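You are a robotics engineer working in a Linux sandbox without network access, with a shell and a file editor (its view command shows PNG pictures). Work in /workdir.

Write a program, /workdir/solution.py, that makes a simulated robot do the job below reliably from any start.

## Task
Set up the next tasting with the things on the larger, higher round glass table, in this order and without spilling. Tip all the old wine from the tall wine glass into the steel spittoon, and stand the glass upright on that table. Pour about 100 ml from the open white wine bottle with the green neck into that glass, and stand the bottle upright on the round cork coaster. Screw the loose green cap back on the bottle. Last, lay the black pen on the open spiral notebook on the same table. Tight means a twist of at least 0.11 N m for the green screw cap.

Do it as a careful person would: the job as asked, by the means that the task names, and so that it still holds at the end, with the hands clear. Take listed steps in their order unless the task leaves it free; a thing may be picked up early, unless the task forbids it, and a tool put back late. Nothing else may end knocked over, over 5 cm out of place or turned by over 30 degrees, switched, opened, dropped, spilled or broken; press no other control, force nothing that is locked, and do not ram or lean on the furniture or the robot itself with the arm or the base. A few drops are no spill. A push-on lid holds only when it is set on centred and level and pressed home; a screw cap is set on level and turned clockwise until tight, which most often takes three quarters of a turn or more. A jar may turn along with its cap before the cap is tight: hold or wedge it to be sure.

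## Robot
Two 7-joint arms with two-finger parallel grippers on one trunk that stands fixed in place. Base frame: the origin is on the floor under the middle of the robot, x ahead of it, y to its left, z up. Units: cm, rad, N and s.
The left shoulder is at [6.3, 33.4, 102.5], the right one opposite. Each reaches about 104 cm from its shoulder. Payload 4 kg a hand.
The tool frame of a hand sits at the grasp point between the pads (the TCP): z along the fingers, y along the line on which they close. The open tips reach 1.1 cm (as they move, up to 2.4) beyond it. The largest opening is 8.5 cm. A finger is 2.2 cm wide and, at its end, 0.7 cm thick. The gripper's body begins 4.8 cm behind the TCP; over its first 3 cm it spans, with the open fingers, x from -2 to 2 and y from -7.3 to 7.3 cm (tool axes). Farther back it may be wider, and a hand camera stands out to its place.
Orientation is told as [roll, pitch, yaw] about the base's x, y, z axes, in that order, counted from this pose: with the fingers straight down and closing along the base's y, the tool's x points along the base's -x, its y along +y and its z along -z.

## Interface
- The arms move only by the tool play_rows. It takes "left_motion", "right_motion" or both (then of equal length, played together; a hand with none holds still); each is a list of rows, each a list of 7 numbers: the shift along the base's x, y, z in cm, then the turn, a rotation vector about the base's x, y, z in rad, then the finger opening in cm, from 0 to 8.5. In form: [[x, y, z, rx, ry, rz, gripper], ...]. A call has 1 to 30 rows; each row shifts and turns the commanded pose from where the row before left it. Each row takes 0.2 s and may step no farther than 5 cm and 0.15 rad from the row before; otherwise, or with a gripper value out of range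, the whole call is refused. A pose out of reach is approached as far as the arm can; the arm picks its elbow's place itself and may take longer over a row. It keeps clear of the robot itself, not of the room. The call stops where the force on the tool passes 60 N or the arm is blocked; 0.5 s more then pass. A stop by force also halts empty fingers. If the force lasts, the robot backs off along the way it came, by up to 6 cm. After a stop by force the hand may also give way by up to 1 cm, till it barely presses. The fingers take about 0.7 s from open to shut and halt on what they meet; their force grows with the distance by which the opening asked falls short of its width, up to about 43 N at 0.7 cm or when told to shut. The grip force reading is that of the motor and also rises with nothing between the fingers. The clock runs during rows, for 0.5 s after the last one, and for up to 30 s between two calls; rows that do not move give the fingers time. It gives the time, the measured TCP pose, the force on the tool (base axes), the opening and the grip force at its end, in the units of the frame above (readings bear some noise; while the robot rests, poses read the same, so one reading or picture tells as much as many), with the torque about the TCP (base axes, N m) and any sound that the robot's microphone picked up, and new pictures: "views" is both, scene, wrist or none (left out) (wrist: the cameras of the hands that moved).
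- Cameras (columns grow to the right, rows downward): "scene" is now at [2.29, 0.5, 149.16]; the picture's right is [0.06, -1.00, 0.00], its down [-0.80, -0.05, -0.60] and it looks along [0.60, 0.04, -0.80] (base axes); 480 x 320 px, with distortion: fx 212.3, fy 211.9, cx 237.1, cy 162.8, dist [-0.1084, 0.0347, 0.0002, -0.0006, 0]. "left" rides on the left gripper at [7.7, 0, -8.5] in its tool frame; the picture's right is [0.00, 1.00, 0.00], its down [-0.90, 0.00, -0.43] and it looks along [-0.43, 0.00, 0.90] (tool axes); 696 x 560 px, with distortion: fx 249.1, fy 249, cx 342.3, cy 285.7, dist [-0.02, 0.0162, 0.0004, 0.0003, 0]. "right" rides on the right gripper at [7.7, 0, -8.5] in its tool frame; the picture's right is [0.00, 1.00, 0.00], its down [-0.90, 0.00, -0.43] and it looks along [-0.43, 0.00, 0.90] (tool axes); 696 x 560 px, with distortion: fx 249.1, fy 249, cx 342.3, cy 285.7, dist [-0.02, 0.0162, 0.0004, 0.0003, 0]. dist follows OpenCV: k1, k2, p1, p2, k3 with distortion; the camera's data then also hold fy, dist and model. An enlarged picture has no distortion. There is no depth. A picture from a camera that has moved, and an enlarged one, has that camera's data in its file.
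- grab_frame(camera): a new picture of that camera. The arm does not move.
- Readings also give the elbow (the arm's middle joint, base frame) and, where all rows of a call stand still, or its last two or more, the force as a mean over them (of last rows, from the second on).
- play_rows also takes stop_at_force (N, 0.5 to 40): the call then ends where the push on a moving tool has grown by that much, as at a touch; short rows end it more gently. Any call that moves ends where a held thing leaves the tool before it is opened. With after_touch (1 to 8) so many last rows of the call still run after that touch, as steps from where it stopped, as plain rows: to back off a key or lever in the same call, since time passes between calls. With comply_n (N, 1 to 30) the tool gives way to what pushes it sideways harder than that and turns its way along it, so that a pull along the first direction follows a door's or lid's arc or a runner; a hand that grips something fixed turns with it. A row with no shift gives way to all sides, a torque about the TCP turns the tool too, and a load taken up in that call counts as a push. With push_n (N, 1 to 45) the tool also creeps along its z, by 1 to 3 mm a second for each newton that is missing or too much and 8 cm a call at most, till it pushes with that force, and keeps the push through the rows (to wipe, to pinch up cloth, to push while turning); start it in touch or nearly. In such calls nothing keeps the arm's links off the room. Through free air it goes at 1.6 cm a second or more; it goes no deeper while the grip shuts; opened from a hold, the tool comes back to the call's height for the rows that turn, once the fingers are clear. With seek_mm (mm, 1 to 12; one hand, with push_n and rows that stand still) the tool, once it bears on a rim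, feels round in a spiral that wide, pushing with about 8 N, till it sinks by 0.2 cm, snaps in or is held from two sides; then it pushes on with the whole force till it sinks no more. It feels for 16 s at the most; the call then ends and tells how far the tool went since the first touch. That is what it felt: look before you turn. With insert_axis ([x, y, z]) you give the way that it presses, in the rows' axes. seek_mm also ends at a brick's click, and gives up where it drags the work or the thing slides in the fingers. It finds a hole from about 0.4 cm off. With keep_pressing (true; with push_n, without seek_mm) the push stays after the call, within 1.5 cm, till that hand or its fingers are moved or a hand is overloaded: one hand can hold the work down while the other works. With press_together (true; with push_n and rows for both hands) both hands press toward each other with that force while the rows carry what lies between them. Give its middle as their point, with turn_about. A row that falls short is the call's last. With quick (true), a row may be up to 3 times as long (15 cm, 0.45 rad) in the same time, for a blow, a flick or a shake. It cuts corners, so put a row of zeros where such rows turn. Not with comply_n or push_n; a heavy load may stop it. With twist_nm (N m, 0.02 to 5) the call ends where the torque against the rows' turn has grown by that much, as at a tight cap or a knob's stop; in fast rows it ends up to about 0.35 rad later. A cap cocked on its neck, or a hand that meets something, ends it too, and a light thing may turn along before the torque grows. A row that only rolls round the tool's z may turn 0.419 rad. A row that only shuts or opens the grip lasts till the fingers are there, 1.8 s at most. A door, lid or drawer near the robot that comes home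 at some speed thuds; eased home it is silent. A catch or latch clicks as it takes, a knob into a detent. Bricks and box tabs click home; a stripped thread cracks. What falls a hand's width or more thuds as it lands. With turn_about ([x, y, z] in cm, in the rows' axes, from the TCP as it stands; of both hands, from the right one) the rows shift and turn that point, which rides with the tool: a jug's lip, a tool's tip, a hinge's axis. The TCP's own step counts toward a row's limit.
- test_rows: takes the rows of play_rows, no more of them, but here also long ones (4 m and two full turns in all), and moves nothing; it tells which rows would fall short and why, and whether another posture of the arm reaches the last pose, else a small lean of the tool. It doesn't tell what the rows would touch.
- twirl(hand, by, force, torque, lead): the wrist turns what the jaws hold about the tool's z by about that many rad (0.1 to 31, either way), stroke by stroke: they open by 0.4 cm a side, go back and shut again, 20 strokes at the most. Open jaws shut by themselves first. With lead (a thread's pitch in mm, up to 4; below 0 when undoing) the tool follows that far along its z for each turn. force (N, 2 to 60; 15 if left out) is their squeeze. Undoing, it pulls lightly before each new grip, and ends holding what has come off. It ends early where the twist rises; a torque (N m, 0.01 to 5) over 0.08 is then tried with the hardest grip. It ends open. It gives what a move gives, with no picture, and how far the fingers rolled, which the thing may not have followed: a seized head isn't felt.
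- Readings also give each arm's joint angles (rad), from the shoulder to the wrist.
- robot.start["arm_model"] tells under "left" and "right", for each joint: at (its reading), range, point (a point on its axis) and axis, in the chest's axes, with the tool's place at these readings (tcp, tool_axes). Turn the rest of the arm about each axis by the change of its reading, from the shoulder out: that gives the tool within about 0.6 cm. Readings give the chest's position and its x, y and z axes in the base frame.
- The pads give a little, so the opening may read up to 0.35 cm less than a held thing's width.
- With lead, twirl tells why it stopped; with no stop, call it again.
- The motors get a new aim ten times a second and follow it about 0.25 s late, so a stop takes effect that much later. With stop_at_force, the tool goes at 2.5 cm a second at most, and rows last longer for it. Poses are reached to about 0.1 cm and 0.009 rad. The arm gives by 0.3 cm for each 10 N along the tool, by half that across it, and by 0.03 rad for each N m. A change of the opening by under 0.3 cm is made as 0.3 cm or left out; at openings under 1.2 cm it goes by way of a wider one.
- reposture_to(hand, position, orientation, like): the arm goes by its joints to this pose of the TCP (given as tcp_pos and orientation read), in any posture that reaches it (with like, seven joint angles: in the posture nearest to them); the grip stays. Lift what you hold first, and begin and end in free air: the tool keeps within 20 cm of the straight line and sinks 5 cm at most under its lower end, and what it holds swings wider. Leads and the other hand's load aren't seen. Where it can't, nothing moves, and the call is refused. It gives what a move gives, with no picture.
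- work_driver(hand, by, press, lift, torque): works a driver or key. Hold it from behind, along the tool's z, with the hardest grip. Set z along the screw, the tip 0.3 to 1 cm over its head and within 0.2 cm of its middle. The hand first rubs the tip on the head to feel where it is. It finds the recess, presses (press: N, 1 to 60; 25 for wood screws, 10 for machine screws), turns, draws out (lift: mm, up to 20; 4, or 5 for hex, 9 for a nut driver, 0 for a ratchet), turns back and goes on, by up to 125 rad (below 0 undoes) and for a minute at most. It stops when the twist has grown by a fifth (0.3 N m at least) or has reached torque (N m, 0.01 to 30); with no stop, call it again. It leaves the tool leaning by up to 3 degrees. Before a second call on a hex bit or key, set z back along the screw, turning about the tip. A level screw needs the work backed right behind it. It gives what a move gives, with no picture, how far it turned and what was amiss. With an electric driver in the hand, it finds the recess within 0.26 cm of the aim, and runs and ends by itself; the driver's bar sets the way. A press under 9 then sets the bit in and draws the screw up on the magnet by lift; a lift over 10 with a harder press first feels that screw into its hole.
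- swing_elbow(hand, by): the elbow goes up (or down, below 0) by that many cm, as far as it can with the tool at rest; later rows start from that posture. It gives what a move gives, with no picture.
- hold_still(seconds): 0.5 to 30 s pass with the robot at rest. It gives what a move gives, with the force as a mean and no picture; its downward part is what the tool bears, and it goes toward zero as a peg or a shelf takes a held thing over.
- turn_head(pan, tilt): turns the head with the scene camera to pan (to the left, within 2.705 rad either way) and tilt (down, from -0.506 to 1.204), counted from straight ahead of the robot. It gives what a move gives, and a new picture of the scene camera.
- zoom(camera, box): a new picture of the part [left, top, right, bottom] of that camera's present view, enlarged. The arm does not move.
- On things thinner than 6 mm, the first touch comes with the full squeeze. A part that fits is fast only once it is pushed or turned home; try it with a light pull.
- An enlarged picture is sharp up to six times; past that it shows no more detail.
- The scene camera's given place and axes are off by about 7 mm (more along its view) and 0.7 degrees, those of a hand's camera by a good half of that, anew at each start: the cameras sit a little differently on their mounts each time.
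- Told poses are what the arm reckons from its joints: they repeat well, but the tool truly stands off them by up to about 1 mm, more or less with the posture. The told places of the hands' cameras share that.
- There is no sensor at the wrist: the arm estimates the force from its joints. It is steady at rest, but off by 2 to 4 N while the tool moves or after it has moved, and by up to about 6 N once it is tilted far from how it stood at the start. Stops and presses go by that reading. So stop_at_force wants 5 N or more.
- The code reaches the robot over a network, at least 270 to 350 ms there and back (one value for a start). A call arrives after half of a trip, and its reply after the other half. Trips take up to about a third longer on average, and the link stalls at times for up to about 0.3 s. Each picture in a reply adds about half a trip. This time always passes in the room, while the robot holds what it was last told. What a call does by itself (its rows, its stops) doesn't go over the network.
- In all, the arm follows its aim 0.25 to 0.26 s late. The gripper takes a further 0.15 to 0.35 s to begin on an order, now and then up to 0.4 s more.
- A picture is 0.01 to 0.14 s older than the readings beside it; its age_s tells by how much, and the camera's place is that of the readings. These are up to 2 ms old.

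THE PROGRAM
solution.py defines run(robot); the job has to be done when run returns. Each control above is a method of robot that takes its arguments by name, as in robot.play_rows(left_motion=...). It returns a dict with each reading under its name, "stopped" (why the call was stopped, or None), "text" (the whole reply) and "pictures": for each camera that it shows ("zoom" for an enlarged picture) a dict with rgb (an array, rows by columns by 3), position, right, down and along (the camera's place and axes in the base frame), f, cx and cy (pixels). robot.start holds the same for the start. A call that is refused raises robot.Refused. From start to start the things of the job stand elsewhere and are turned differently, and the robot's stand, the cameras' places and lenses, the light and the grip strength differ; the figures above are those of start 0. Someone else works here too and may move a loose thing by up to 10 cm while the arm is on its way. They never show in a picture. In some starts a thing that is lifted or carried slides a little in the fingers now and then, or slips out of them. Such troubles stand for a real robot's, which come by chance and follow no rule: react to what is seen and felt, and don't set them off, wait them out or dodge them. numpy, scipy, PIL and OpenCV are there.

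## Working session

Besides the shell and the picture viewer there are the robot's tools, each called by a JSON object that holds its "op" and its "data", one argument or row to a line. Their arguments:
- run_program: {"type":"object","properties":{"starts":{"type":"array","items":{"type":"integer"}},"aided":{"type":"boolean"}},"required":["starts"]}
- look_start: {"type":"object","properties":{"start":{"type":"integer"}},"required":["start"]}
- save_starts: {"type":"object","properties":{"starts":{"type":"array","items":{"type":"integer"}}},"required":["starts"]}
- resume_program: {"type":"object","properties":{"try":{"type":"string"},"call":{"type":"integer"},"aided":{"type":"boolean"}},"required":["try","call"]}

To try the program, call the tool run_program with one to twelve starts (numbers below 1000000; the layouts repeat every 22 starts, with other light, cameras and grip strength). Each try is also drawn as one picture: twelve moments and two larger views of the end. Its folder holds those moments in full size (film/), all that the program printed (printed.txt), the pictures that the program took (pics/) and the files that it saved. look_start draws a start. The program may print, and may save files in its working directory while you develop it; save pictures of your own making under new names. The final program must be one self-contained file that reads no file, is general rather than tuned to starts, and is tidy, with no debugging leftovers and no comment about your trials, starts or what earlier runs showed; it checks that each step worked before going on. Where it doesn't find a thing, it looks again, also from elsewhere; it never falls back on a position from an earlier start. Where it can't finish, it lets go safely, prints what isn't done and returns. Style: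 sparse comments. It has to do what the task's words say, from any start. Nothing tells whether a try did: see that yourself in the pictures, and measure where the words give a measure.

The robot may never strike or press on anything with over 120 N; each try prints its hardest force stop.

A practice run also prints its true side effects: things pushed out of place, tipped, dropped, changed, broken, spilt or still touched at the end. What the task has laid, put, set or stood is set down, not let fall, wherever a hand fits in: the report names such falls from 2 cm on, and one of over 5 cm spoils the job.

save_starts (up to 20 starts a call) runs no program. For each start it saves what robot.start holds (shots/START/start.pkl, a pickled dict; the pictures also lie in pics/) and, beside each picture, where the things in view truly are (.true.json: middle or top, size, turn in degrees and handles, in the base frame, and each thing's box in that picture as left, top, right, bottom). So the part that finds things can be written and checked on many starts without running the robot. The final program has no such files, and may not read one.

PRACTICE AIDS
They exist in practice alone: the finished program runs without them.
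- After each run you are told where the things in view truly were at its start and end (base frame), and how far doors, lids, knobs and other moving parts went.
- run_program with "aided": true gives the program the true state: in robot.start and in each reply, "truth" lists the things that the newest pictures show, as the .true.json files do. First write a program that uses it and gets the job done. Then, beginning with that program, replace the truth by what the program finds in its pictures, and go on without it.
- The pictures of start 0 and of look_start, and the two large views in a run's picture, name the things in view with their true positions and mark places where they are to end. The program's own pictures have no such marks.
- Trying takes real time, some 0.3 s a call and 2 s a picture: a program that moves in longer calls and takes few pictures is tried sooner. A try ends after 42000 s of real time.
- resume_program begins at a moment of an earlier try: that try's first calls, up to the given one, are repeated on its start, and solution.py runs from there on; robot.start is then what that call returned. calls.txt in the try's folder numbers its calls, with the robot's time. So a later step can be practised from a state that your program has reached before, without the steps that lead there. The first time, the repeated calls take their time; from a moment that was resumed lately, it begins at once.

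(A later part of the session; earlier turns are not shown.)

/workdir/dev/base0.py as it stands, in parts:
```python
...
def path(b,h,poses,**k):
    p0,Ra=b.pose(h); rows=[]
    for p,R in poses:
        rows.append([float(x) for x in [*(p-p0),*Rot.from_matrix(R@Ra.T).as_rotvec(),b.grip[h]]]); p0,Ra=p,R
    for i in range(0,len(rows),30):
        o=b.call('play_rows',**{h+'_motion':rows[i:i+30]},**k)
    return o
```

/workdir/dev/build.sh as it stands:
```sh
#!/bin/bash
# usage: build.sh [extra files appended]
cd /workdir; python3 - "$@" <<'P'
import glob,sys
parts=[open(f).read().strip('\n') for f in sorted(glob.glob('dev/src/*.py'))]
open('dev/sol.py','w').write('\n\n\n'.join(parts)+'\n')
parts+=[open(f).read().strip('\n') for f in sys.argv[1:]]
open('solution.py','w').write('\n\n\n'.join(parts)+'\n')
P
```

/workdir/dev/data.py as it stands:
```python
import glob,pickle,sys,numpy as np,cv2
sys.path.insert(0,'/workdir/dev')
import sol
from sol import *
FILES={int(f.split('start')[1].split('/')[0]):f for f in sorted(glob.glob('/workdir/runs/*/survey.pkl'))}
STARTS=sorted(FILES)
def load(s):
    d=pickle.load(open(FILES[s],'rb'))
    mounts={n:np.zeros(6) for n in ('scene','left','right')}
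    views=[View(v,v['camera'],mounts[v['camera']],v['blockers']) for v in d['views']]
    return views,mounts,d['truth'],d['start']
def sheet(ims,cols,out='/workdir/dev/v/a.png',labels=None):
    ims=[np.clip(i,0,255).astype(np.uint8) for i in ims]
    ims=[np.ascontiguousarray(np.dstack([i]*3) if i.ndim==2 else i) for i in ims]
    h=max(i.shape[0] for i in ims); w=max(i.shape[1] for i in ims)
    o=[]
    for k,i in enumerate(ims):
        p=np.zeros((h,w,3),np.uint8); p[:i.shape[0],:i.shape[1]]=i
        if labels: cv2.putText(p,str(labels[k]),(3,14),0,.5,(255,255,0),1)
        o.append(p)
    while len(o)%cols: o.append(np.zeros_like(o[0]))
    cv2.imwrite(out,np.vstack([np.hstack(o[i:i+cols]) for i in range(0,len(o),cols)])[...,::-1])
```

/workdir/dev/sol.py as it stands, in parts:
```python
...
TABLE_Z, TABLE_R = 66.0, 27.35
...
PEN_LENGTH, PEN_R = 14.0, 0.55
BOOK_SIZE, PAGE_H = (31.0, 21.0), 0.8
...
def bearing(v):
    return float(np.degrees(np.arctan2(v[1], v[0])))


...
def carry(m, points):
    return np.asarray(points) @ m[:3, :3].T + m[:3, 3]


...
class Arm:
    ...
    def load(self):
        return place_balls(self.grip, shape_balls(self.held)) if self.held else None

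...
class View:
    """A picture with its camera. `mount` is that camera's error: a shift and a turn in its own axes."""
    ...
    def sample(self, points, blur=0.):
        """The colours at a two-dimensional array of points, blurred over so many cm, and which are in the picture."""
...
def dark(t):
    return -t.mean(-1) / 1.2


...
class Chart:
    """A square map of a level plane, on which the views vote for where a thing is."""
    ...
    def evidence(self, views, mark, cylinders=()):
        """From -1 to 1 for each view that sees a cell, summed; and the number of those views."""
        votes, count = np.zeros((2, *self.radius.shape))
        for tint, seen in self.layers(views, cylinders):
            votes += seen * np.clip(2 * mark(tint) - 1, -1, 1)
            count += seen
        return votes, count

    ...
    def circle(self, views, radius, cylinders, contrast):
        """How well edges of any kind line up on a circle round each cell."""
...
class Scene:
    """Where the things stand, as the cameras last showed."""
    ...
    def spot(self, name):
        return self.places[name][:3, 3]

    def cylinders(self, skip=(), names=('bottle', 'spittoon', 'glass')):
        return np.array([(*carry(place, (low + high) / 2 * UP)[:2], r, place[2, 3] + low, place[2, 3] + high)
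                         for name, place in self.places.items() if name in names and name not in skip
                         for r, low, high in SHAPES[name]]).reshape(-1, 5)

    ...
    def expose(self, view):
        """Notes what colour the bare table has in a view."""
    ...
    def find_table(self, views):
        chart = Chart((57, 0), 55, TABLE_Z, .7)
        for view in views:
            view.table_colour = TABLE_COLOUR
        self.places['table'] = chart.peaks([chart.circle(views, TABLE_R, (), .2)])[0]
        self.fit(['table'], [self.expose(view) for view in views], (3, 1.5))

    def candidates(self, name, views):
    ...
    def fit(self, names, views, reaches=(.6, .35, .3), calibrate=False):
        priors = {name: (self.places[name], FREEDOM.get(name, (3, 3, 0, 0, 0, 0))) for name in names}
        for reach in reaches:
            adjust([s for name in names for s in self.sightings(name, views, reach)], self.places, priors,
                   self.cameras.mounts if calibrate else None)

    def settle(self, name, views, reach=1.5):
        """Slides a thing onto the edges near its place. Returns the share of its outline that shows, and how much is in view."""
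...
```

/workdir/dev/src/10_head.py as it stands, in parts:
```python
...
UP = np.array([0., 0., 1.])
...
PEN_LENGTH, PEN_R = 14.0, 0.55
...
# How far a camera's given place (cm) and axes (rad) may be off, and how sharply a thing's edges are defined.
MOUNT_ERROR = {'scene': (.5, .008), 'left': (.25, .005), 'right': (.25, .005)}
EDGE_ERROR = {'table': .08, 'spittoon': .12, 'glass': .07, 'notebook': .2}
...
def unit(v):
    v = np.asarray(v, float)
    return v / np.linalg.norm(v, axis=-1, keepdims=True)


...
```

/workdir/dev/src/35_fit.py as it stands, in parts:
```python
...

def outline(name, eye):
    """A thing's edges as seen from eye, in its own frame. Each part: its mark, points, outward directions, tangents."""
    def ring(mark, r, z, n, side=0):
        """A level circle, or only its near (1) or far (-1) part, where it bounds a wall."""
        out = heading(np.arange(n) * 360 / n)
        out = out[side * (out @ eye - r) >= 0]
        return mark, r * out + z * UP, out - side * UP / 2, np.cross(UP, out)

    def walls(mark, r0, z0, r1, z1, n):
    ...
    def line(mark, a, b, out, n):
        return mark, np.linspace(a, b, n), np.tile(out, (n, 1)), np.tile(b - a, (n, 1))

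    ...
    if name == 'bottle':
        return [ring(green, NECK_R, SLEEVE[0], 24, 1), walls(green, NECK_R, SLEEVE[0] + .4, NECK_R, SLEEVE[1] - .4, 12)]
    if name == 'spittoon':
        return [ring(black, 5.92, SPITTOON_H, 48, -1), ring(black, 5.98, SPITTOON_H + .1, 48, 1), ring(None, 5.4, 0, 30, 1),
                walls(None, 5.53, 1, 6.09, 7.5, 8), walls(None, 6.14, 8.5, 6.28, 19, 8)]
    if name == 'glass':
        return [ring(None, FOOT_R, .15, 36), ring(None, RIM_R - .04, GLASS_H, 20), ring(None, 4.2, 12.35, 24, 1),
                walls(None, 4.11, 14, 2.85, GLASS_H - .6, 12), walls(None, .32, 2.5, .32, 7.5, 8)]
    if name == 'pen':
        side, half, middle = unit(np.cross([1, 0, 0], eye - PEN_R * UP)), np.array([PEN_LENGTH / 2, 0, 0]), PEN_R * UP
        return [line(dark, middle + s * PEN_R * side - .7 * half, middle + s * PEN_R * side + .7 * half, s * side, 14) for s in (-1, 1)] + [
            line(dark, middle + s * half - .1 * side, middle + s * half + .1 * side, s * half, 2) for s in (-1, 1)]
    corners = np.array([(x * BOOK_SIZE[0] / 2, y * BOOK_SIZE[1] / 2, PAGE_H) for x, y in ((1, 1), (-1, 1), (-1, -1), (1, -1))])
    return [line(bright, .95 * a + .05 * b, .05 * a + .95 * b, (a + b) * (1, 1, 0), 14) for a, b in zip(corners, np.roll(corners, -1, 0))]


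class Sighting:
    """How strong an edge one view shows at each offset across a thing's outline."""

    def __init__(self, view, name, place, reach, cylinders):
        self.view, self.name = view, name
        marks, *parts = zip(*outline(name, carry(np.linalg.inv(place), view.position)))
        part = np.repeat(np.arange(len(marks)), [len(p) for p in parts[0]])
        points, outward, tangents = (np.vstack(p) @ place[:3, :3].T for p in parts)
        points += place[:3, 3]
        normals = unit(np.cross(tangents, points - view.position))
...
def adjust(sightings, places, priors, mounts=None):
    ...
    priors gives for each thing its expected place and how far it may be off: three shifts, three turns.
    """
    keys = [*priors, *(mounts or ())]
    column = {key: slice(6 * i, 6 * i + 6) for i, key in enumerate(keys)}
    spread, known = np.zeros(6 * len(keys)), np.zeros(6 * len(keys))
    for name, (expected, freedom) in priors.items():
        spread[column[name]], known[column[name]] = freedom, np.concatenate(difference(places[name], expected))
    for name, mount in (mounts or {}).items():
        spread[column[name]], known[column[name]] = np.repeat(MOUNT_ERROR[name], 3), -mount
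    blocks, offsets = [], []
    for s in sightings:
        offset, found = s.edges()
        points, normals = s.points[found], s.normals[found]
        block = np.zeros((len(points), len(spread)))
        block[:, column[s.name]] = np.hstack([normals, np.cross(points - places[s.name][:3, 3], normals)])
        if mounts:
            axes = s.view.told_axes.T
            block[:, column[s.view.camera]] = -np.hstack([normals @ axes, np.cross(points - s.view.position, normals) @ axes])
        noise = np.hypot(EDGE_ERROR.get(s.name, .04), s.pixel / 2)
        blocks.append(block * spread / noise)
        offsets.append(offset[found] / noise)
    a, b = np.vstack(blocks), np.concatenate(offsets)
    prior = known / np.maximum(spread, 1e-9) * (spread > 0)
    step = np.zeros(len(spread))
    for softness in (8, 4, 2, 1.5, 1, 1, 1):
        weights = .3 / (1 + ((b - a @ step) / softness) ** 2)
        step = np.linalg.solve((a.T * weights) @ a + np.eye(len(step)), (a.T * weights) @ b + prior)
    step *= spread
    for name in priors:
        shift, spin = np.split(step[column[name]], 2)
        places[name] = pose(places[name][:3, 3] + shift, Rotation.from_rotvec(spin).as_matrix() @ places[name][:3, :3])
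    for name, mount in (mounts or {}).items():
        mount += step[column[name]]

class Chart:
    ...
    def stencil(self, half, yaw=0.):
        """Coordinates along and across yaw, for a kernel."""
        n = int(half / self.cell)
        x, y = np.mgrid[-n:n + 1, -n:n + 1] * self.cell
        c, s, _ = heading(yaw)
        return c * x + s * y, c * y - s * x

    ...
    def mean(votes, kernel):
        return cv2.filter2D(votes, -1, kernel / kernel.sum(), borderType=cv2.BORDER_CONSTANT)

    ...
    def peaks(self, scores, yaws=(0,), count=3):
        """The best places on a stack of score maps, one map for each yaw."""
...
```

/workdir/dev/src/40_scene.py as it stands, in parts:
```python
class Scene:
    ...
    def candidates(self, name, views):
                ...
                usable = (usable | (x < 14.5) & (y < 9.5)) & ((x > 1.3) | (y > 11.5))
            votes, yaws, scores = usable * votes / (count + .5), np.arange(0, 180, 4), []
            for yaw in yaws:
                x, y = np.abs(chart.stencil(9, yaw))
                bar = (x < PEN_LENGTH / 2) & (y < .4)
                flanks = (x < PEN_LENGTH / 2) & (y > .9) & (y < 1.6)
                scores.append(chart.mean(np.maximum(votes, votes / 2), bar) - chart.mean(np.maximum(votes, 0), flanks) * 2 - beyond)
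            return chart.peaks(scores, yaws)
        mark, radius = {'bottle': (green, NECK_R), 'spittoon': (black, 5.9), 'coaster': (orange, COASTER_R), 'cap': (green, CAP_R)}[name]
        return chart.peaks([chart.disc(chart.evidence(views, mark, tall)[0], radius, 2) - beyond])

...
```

```bash
cd /workdir/dev; cat > cal.py <<'E'
from t6 import *
import os
def calibrated(s):
    V,M,th,st=load(s); sc=Scene(types.SimpleNamespace(mounts=M))
    f=f'/tmp/cal{s}.pkl'
    if os.path.exists(f):
        sc.places,m=pickle.load(open(f,'rb'))
        for k in M: M[k][:]=m[k]
        for v in V: sc.expose(v)
        return V,sc,th
    W=[View(st['pictures'][c],c,M[c],V[0].blockers) for c in ('scene','left','right')]
    sc.find_table(W)
    for v in V: sc.expose(v)
    for n in ('spittoon','bottle','coaster'): sc.places[n]=sc.candidates(n,V)[0]
    sc.fit(['table','spittoon','bottle','coaster'],V,(2,1.5,1,.6,.4,.3),True)
    for n in ('notebook','glass','cap'):
        sc.places[n]=sc.candidates(n,V)[0]; sc.settle(n,V)
    sc.fit(['table','spittoon','bottle','coaster','glass','cap'],V,(.35,.3),True)
    pickle.dump((sc.places,M),open(f,'wb'))
    return V,sc,th
E
cat > t5.py <<'E'
from cal import *
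ims=[];lab=[]
for s in (23,24,25,26,29,33,39,42):
    V,sc,th=calibrated(s)
    ch=Chart(sc.spot('table'),TABLE_R+5,66.6,.25)
    votes,count=ch.evidence(V,lambda t:2*dark(t),sc.cylinders())
    im=np.dstack([128+127*votes/(count+.5)]*3)
    for c in sc.candidates('pen',V):
        for e in (-7,7):
            p=(carry(c,[e,0,0])[:2]-ch.points[0,0,:2])/.25; cv2.circle(im,(int(p[1]),int(p[0])),3,(255,0,0),-1)
    ims.append(cv2.resize(np.ascontiguousarray(im[::-1,::-1]),None,fx=1.6,fy=1.6)); lab.append(s)
sheet(ims,4,labels=lab)
E
python3 t5.py
```

```text
(no output)
```

View /workdir/dev/v/a.png

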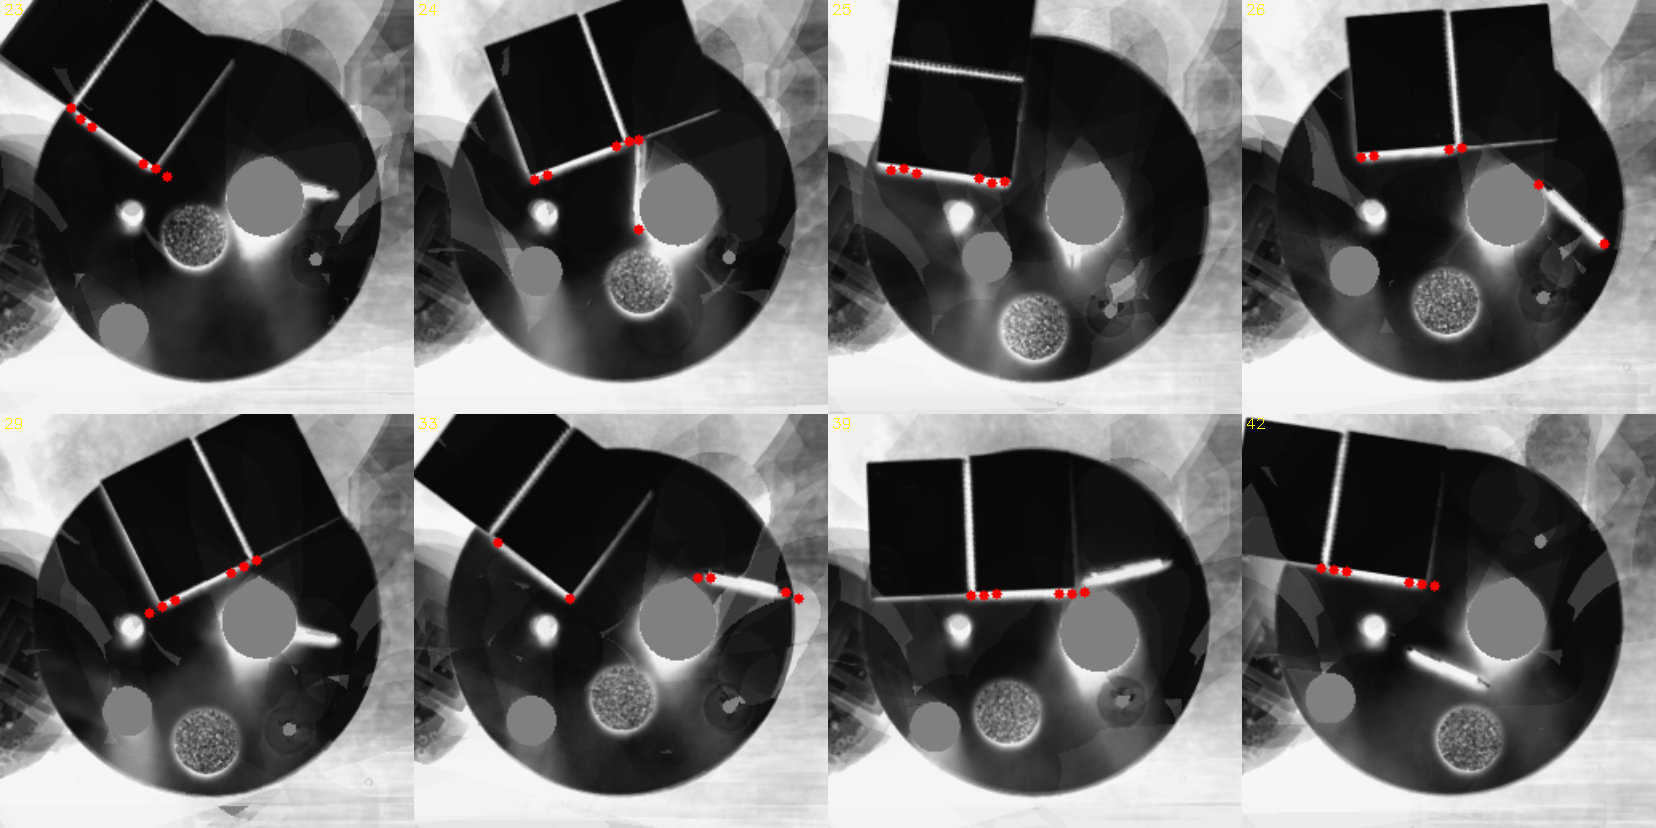

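```bash
cd /workdir/dev; python3 - <<'E'
p='/workdir/dev/src/40_scene.py'
s=open(p).read()
a=s.index("        if name == 'pen':\n            votes, count"); b=s.index("        mark, radius = {")
s=s[:a]+'''        if name == 'pen':
            votes, count = chart.evidence(views, thin, tall)
            usable = chart.radius < TABLE_R - .3
            for x, y, r, _, _ in self.cylinders((), ('cap', 'coaster')):
                usable &= np.hypot(chart.points[..., 0] - x, chart.points[..., 1] - y) > r + .5
            if 'notebook' in self.places:
                x, y, _ = np.abs(carry(np.linalg.inv(self.places['notebook']), chart.points)).transpose(2, 0, 1)
                edge = np.maximum(x - BOOK_SIZE[0] / 2, y - BOOK_SIZE[1] / 2)
                usable = usable & (edge > 1.2) | (edge < -.6) & (x > 1.3)
            votes, yaws, scores = votes / (count + .5), np.arange(0, 180, 4), []
            votes = np.where(usable, np.maximum(votes, votes / 2), -.1)
            for yaw in yaws:
                x, y = np.abs(chart.stencil(9, yaw))
                bar, flanks = (x < PEN_LENGTH / 2) & (y < .4), (x < PEN_LENGTH / 2) & (y > .9) & (y < 1.6)
                scores.append(chart.mean(votes, bar) - chart.mean(np.maximum(votes, 0), flanks) - beyond)
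            return chart.peaks(scores, yaws)
'''+s[b:]
open(p,'w').write(s)
p='/workdir/dev/src/35_fit.py'
s=open(p).read()
s=s.replace('''def outline(name, eye):''','''def thin(t):
    return cv2.morphologyEx(dark(t), cv2.MORPH_TOPHAT, cv2.getStructuringElement(cv2.MORPH_ELLIPSE, (9, 9))) * 2.5


def outline(name, eye):''')
open(p,'w').write(s)
E
./build.sh; cat > t5.py <<'E'
from cal import *
ims=[];lab=[]
for s in STARTS:
    V,sc,th=calibrated(s); t=th['black ballpoint pen']; o=''
    for c in sc.candidates('pen',V):
        sc.places['pen']=c; sup=sc.settle('pen',V); l=carry(np.linalg.inv(sc.places['pen']),t['centre'])
        o+=f" [{l[0]:.1f} {l[1]:.2f} {(bearing(sc.places['pen'][:3,0])-t['yaw'])%180-90:.0f} sup {sup[0]:.2f} {sup[1]}]"
    print(s,o)
    if s in (22,23,24,25,27,29,41,42):
        ch=Chart(t['centre'],9,66.55,.06)
        for k in (0,3,4):
            c,ins=V[k].sample(ch.points); ims.append(c[::-1,::-1]); lab.append(f'{s} v{k}')
sheet(ims,6,labels=lab)
E
python3 t5.py
```

```text
22  [0.0 -0.39 2 sup 0.60 91] [1.4 -0.38 2 sup 0.56 86] [-0.9 -0.40 2 sup 0.57 89]
23  [-0.1 -0.66 -0 sup 0.54 26] [-2.2 -0.73 2 sup 0.67 15] [2.2 -0.65 -1 sup 0.38 39]
24  [-0.2 0.14 0 sup 0.81 80] [-0.2 0.14 0 sup 0.81 80] [-2.4 0.13 0 sup 0.55 82]
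25  [1.2 -0.60 -7 sup 0.64 14] [2.8 -2.23 -24 sup 0.75 8] [-2.3 0.19 11 sup 0.00 11]
26  [-0.0 -0.02 -0 sup 0.71 130] [1.8 -0.01 -0 sup 0.63 143] [-0.9 -0.21 3 sup 0.51 118]
27  [0.1 -0.50 1 sup 0.49 83] [2.2 -0.50 1 sup 0.41 83] [-0.8 -0.50 1 sup 0.48 85]
28  [-0.1 -0.01 -0 sup 0.61 105] [2.2 -0.02 -0 sup 0.56 102] [-1.0 -0.22 4 sup 0.54 102]
29  [-0.8 -0.05 0 sup 0.53 53] [-0.8 -0.04 -0 sup 0.49 53] [0.0 -0.04 0 sup 0.51 61]
30  [-1.8 -0.01 -0 sup 0.78 128] [1.0 -0.01 -0 sup 0.69 162] [-1.8 -0.01 -0 sup 0.78 128]
31  [-0.1 -0.05 0 sup 0.64 121] [1.9 -0.05 0 sup 0.59 121] [-2.5 -0.16 5 sup 0.44 124]
32  [-0.1 -0.07 -1 sup 0.71 171] [2.8 -0.07 -1 sup 0.64 179] [-0.3 -0.08 -1 sup 0.72 172]
33  [0.6 0.08 -0 sup 0.61 108] [0.6 0.08 -0 sup 0.60 108] [-2.4 0.07 1 sup 0.59 105]
34  [0.5 -0.16 -5 sup 0.39 98] [-0.9 0.16 5 sup 0.49 104] [1.9 0.03 -3 sup 0.30 92]
35  [-0.5 0.18 1 sup 0.59 115] [2.4 0.18 0 sup 0.51 138] [-0.5 0.18 1 sup 0.61 115]
36  [0.6 -0.08 -0 sup 0.61 83] [1.7 -0.08 -1 sup 0.60 83] [-0.9 -0.32 4 sup 0.42 85]
37  [-0.1 -0.10 1 sup 0.69 142] [-2.1 -0.14 1 sup 0.59 135] [-0.1 -0.10 2 sup 0.69 142]
38  [-0.3 -0.02 0 sup 0.66 100] [-2.4 -0.02 0 sup 0.60 102] [0.8 -0.05 -3 sup 0.49 105]
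39  [-0.1 -0.34 1 sup 0.35 115] [-2.1 -0.39 2 sup 0.39 104] [-0.1 -0.34 1 sup 0.35 115]
41  [-1.8 -0.10 1 sup 0.62 102] [-1.8 -0.10 1 sup 0.62 102] [1.0 -0.07 -1 sup 0.60 120]
42  [0.8 0.06 1 sup 0.67 175] [-2.2 0.06 1 sup 0.61 167] [0.8 0.06 1 sup 0.67 175]
43  [-0.7 0.03 -1 sup 0.46 116] [2.5 0.02 -1 sup 0.51 116] [-0.7 0.02 -1 sup 0.48 116]
```

View /workdir/dev/v/a.png

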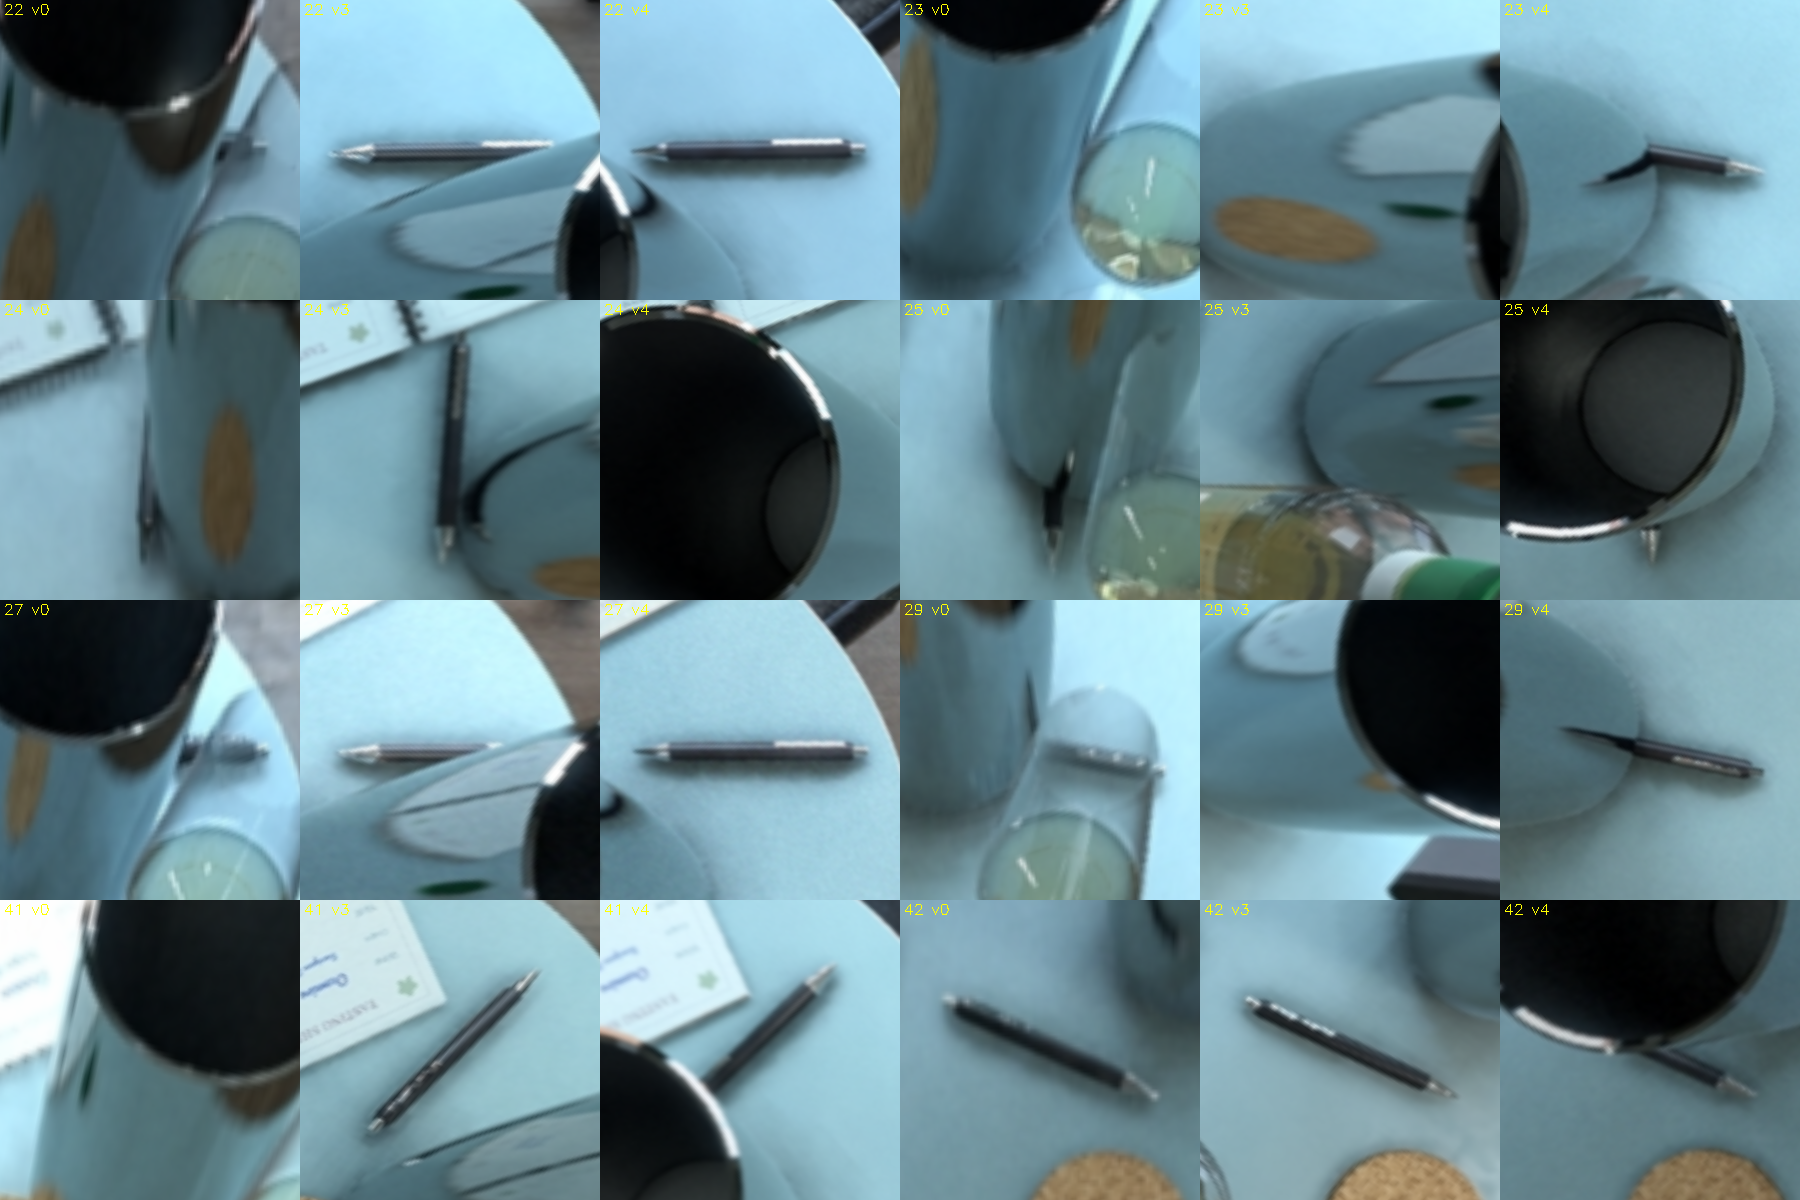

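```bash
cd /workdir/dev; python3 - <<'E'
p='/workdir/dev/src/35_fit.py'
s=open(p).read()
a=s.index("        side, half, middle = unit("); b=s.index("    corners = np.array(")
s=s[:a]+'''        side, half = unit(np.cross([1, 0, 0], eye - PEN_R * UP)), np.array([.35 * PEN_LENGTH, 0, 0])
        return [line(dark, PEN_R * (UP + s * side) - half, PEN_R * (UP + s * side) + half, s * side, 14) for s in (-1, 1)]
'''+s[b:]
s=s.replace("np.repeat(MOUNT_ERROR[name], 3), -mount","MOUNT_ERROR[name], -mount").replace("weights = .3 /","weights = WEIGHT /")
open(p,'w').write(s)
p='/workdir/dev/src/10_head.py'
s=open(p).read()
s=s.replace("MOUNT_ERROR = {'scene': (.5, .008), 'left': (.25, .005), 'right': (.25, .005)}","MOUNT_ERROR = {name: share * np.array([.4, .4, .7, .009, .009, .009]) for name, share in (('scene', 1), ('left', .6), ('right', .6))}\nWEIGHT=.3")
open(p,'w').write(s)
p='/workdir/dev/src/40_scene.py'
s=open(p).read()
s=s.replace("bar, flanks = (x < PEN_LENGTH / 2) & (y < .4), (x < PEN_LENGTH / 2) & (y > .9) & (y < 1.6)","bar, flanks = (x < 6) & (y < .4), (x < 6) & (y > .9) & (y < 1.6)")
open(p,'w').write(s)
E
./build.sh; cat > t5.py <<'E'
from cal import *
D={s:calibrated(s) for s in STARTS}
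import copy
base={s:(dict(D[s][1].places),copy.deepcopy(D[s][1].cameras.mounts)) for s in D}
def trial(label,w=.3,idx=range(8),edge={},names=['table','spittoon','bottle','coaster','glass','cap']):
    sol.WEIGHT=w; old=dict(sol.EDGE_ERROR); sol.EDGE_ERROR.update(edge); E=[]
    for s,(V,sc,th) in D.items():
        sc.places=dict(base[s][0])
        for k,m in base[s][1].items(): sc.cameras.mounts[k][:]=m
        sc.fit(names,[V[i] for i in idx],(.35,.3,.3),True)
        E.append(np.mean([err(sc,n,th) for n in ('bottle','coaster','glass')],0))
    sol.EDGE_ERROR.clear(); sol.EDGE_ERROR.update(old)
    E=np.array(E); print(label,E.mean(0).round(3),E.std(0).round(3),np.linalg.norm(E,axis=1).max().round(2))
trial('base'); trial('w1',1); trial('w.1',.1); trial('w3',3); trial('first5',.3,range(5)); trial('first5 w1',1,range(5))
trial('nospit',1,names=['table','bottle','coaster','glass','cap']); trial('noglass',1,names=['table','bottle','coaster','spittoon','cap'])
trial('table.04',1,edge={'table':.04}); trial('table.2',1,edge={'table':.2})
E
python3 t5.py
```

```text
base [-0.027 -0.052] [0.098 0.073] 0.26
w1 [-0.028 -0.054] [0.098 0.073] 0.26
w.1 [-0.023 -0.048] [0.097 0.074] 0.26
w3 [-0.029 -0.055] [0.098 0.073] 0.26
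first5 [ 0.005 -0.045] [0.1   0.069] 0.26
first5 w1 [ 0.004 -0.046] [0.101 0.071] 0.26
nospit [-0.028 -0.053] [0.101 0.072] 0.26
noglass [-0.029 -0.056] [0.098 0.074] 0.26
table.04 [-0.028 -0.054] [0.098 0.074] 0.26
table.2 [-0.03  -0.055] [0.098 0.075] 0.26
```

```bash
cd /workdir; sed -i '/^WEIGHT=.3$/d' dev/src/10_head.py; sed -i 's/weights = WEIGHT \//weights = .3 \//' dev/src/35_fit.py; dev/build.sh
cat dev/src/40_scene.py | head -30; sed -n 1,60p dev/e4.py; ls runs/007_start0/pics | wc -l
```

```text
class Scene:
    """Where the things stand, as the cameras last showed."""

    def __init__(self, cameras):
        self.cameras, self.places, self.table_colours = cameras, {}, {}

    def spot(self, name):
        return self.places[name][:3, 3]

    def cylinders(self, skip=(), names=('bottle', 'spittoon', 'glass')):
        return np.array([(*carry(place, (low + high) / 2 * UP)[:2], r, place[2, 3] + low, place[2, 3] + high)
                         for name, place in self.places.items() if name in names and name not in skip
                         for r, low, high in SHAPES[name]]).reshape(-1, 5)

    def flat_cylinders(self, skip=()):
        """The table, then the low things on it."""
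        rows = [(*self.spot('table')[:2], TABLE_R, TABLE_Z - 3, TABLE_Z), *self.cylinders(skip, ('cap', 'coaster'))]
        patches = {'pen': ([(x, 0, 0) for x in np.linspace(-6.3, 6.3, 12)], .8, 2 * PEN_R),
                   'notebook': ([(x, y, 0) for x in np.linspace(-13, 13, 8) for y in np.linspace(-8, 8, 5)], 2.9, 1.2)}
        for name, (points, r, height) in patches.items():
            if name in self.places and name not in skip:
                rows += [(x, y, r, TABLE_Z, z + height) for x, y, z in carry(self.places[name], points)]
        return np.array(rows)

    def room(self):
        return np.vstack([STAND, np.add(FURNITURE, (*self.spot('table')[:2], 0, 0, 0))])

    def expose(self, view):
        """Notes what colour the bare table has in a view."""
        chart = Chart(self.spot('table'), TABLE_R, TABLE_Z, 1)
def run(robot):
    b=B(robot); b.grip['right']=8.5; b.grip['left']=0
    s0=pickle.load(open('/workdir/shots/0/start.pkl','rb')); robot.start=s0; b.scene=s0['pictures']['scene']
    R=side(60); b.go('right',np.array([49,-20,84])-R[:,2]*20)
    b.go('left',[54.8,-5.5,80],side(-35)); b.go('left',[54.8,-5.5,77.5],step=.3,stop_at_force=6); b.show('left')
    b.setgrip('left',8.5); p,RL=b.pose('left'); b.go('left',p-RL[:,2]*8,step=1.5); b.go('left',[48,15,100],side(-55)); b.show('left')
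    D=frame([0,0,-1],[1,0,0])
    b.call('reposture_to',hand='left',position=[55,17,103],orientation=rpy(D),like=[.3,.5,0,1.3,0,1.3,-.3]); b.show('left')
    b.go('left',[64,10,103],D); b.go('left',[64,8,80],D); b.call('grab_frame',camera='left'); b.call('grab_frame',camera='right'); zoomat(b,'right',[64,8,90],16)
    for g in (5,3.1,1.1,0):
        b.go('left',[58,14,70],D); b.setgrip('left',g); b.go('left',[58,14,66],step=.2,stop_at_force=5); b.show('left','touch %s'%g)
    b.go('left',[58,14,74],D);b.setgrip('left',5)
    b.go('left',[64,6.5,74],D); b.call('grab_frame',camera='left'); b.go('left',[64,6.5,68.7],D,step=1); b.setgrip('left',0); b.show('left','cap')
    b.go('left',[64,6.5,103],D); b.call('grab_frame',camera='left')
    b.go('left',[54.8,-5.5,103],D); b.go('left',[54.8,-5.5,101.5],D); b.show('left')
    b.call('grab_frame',camera='left'); zoomat(b,'left',[54.8,-5.5,98],4)
    o=b.go('left',[54.8,-5.5,98],step=.2,stop_at_force=6); b.show('left','on'); zoomat(b,'left',[54.8,-5.5,98],4); zoomat(b,'scene',[54.8,-5.5,95],9)
50
```

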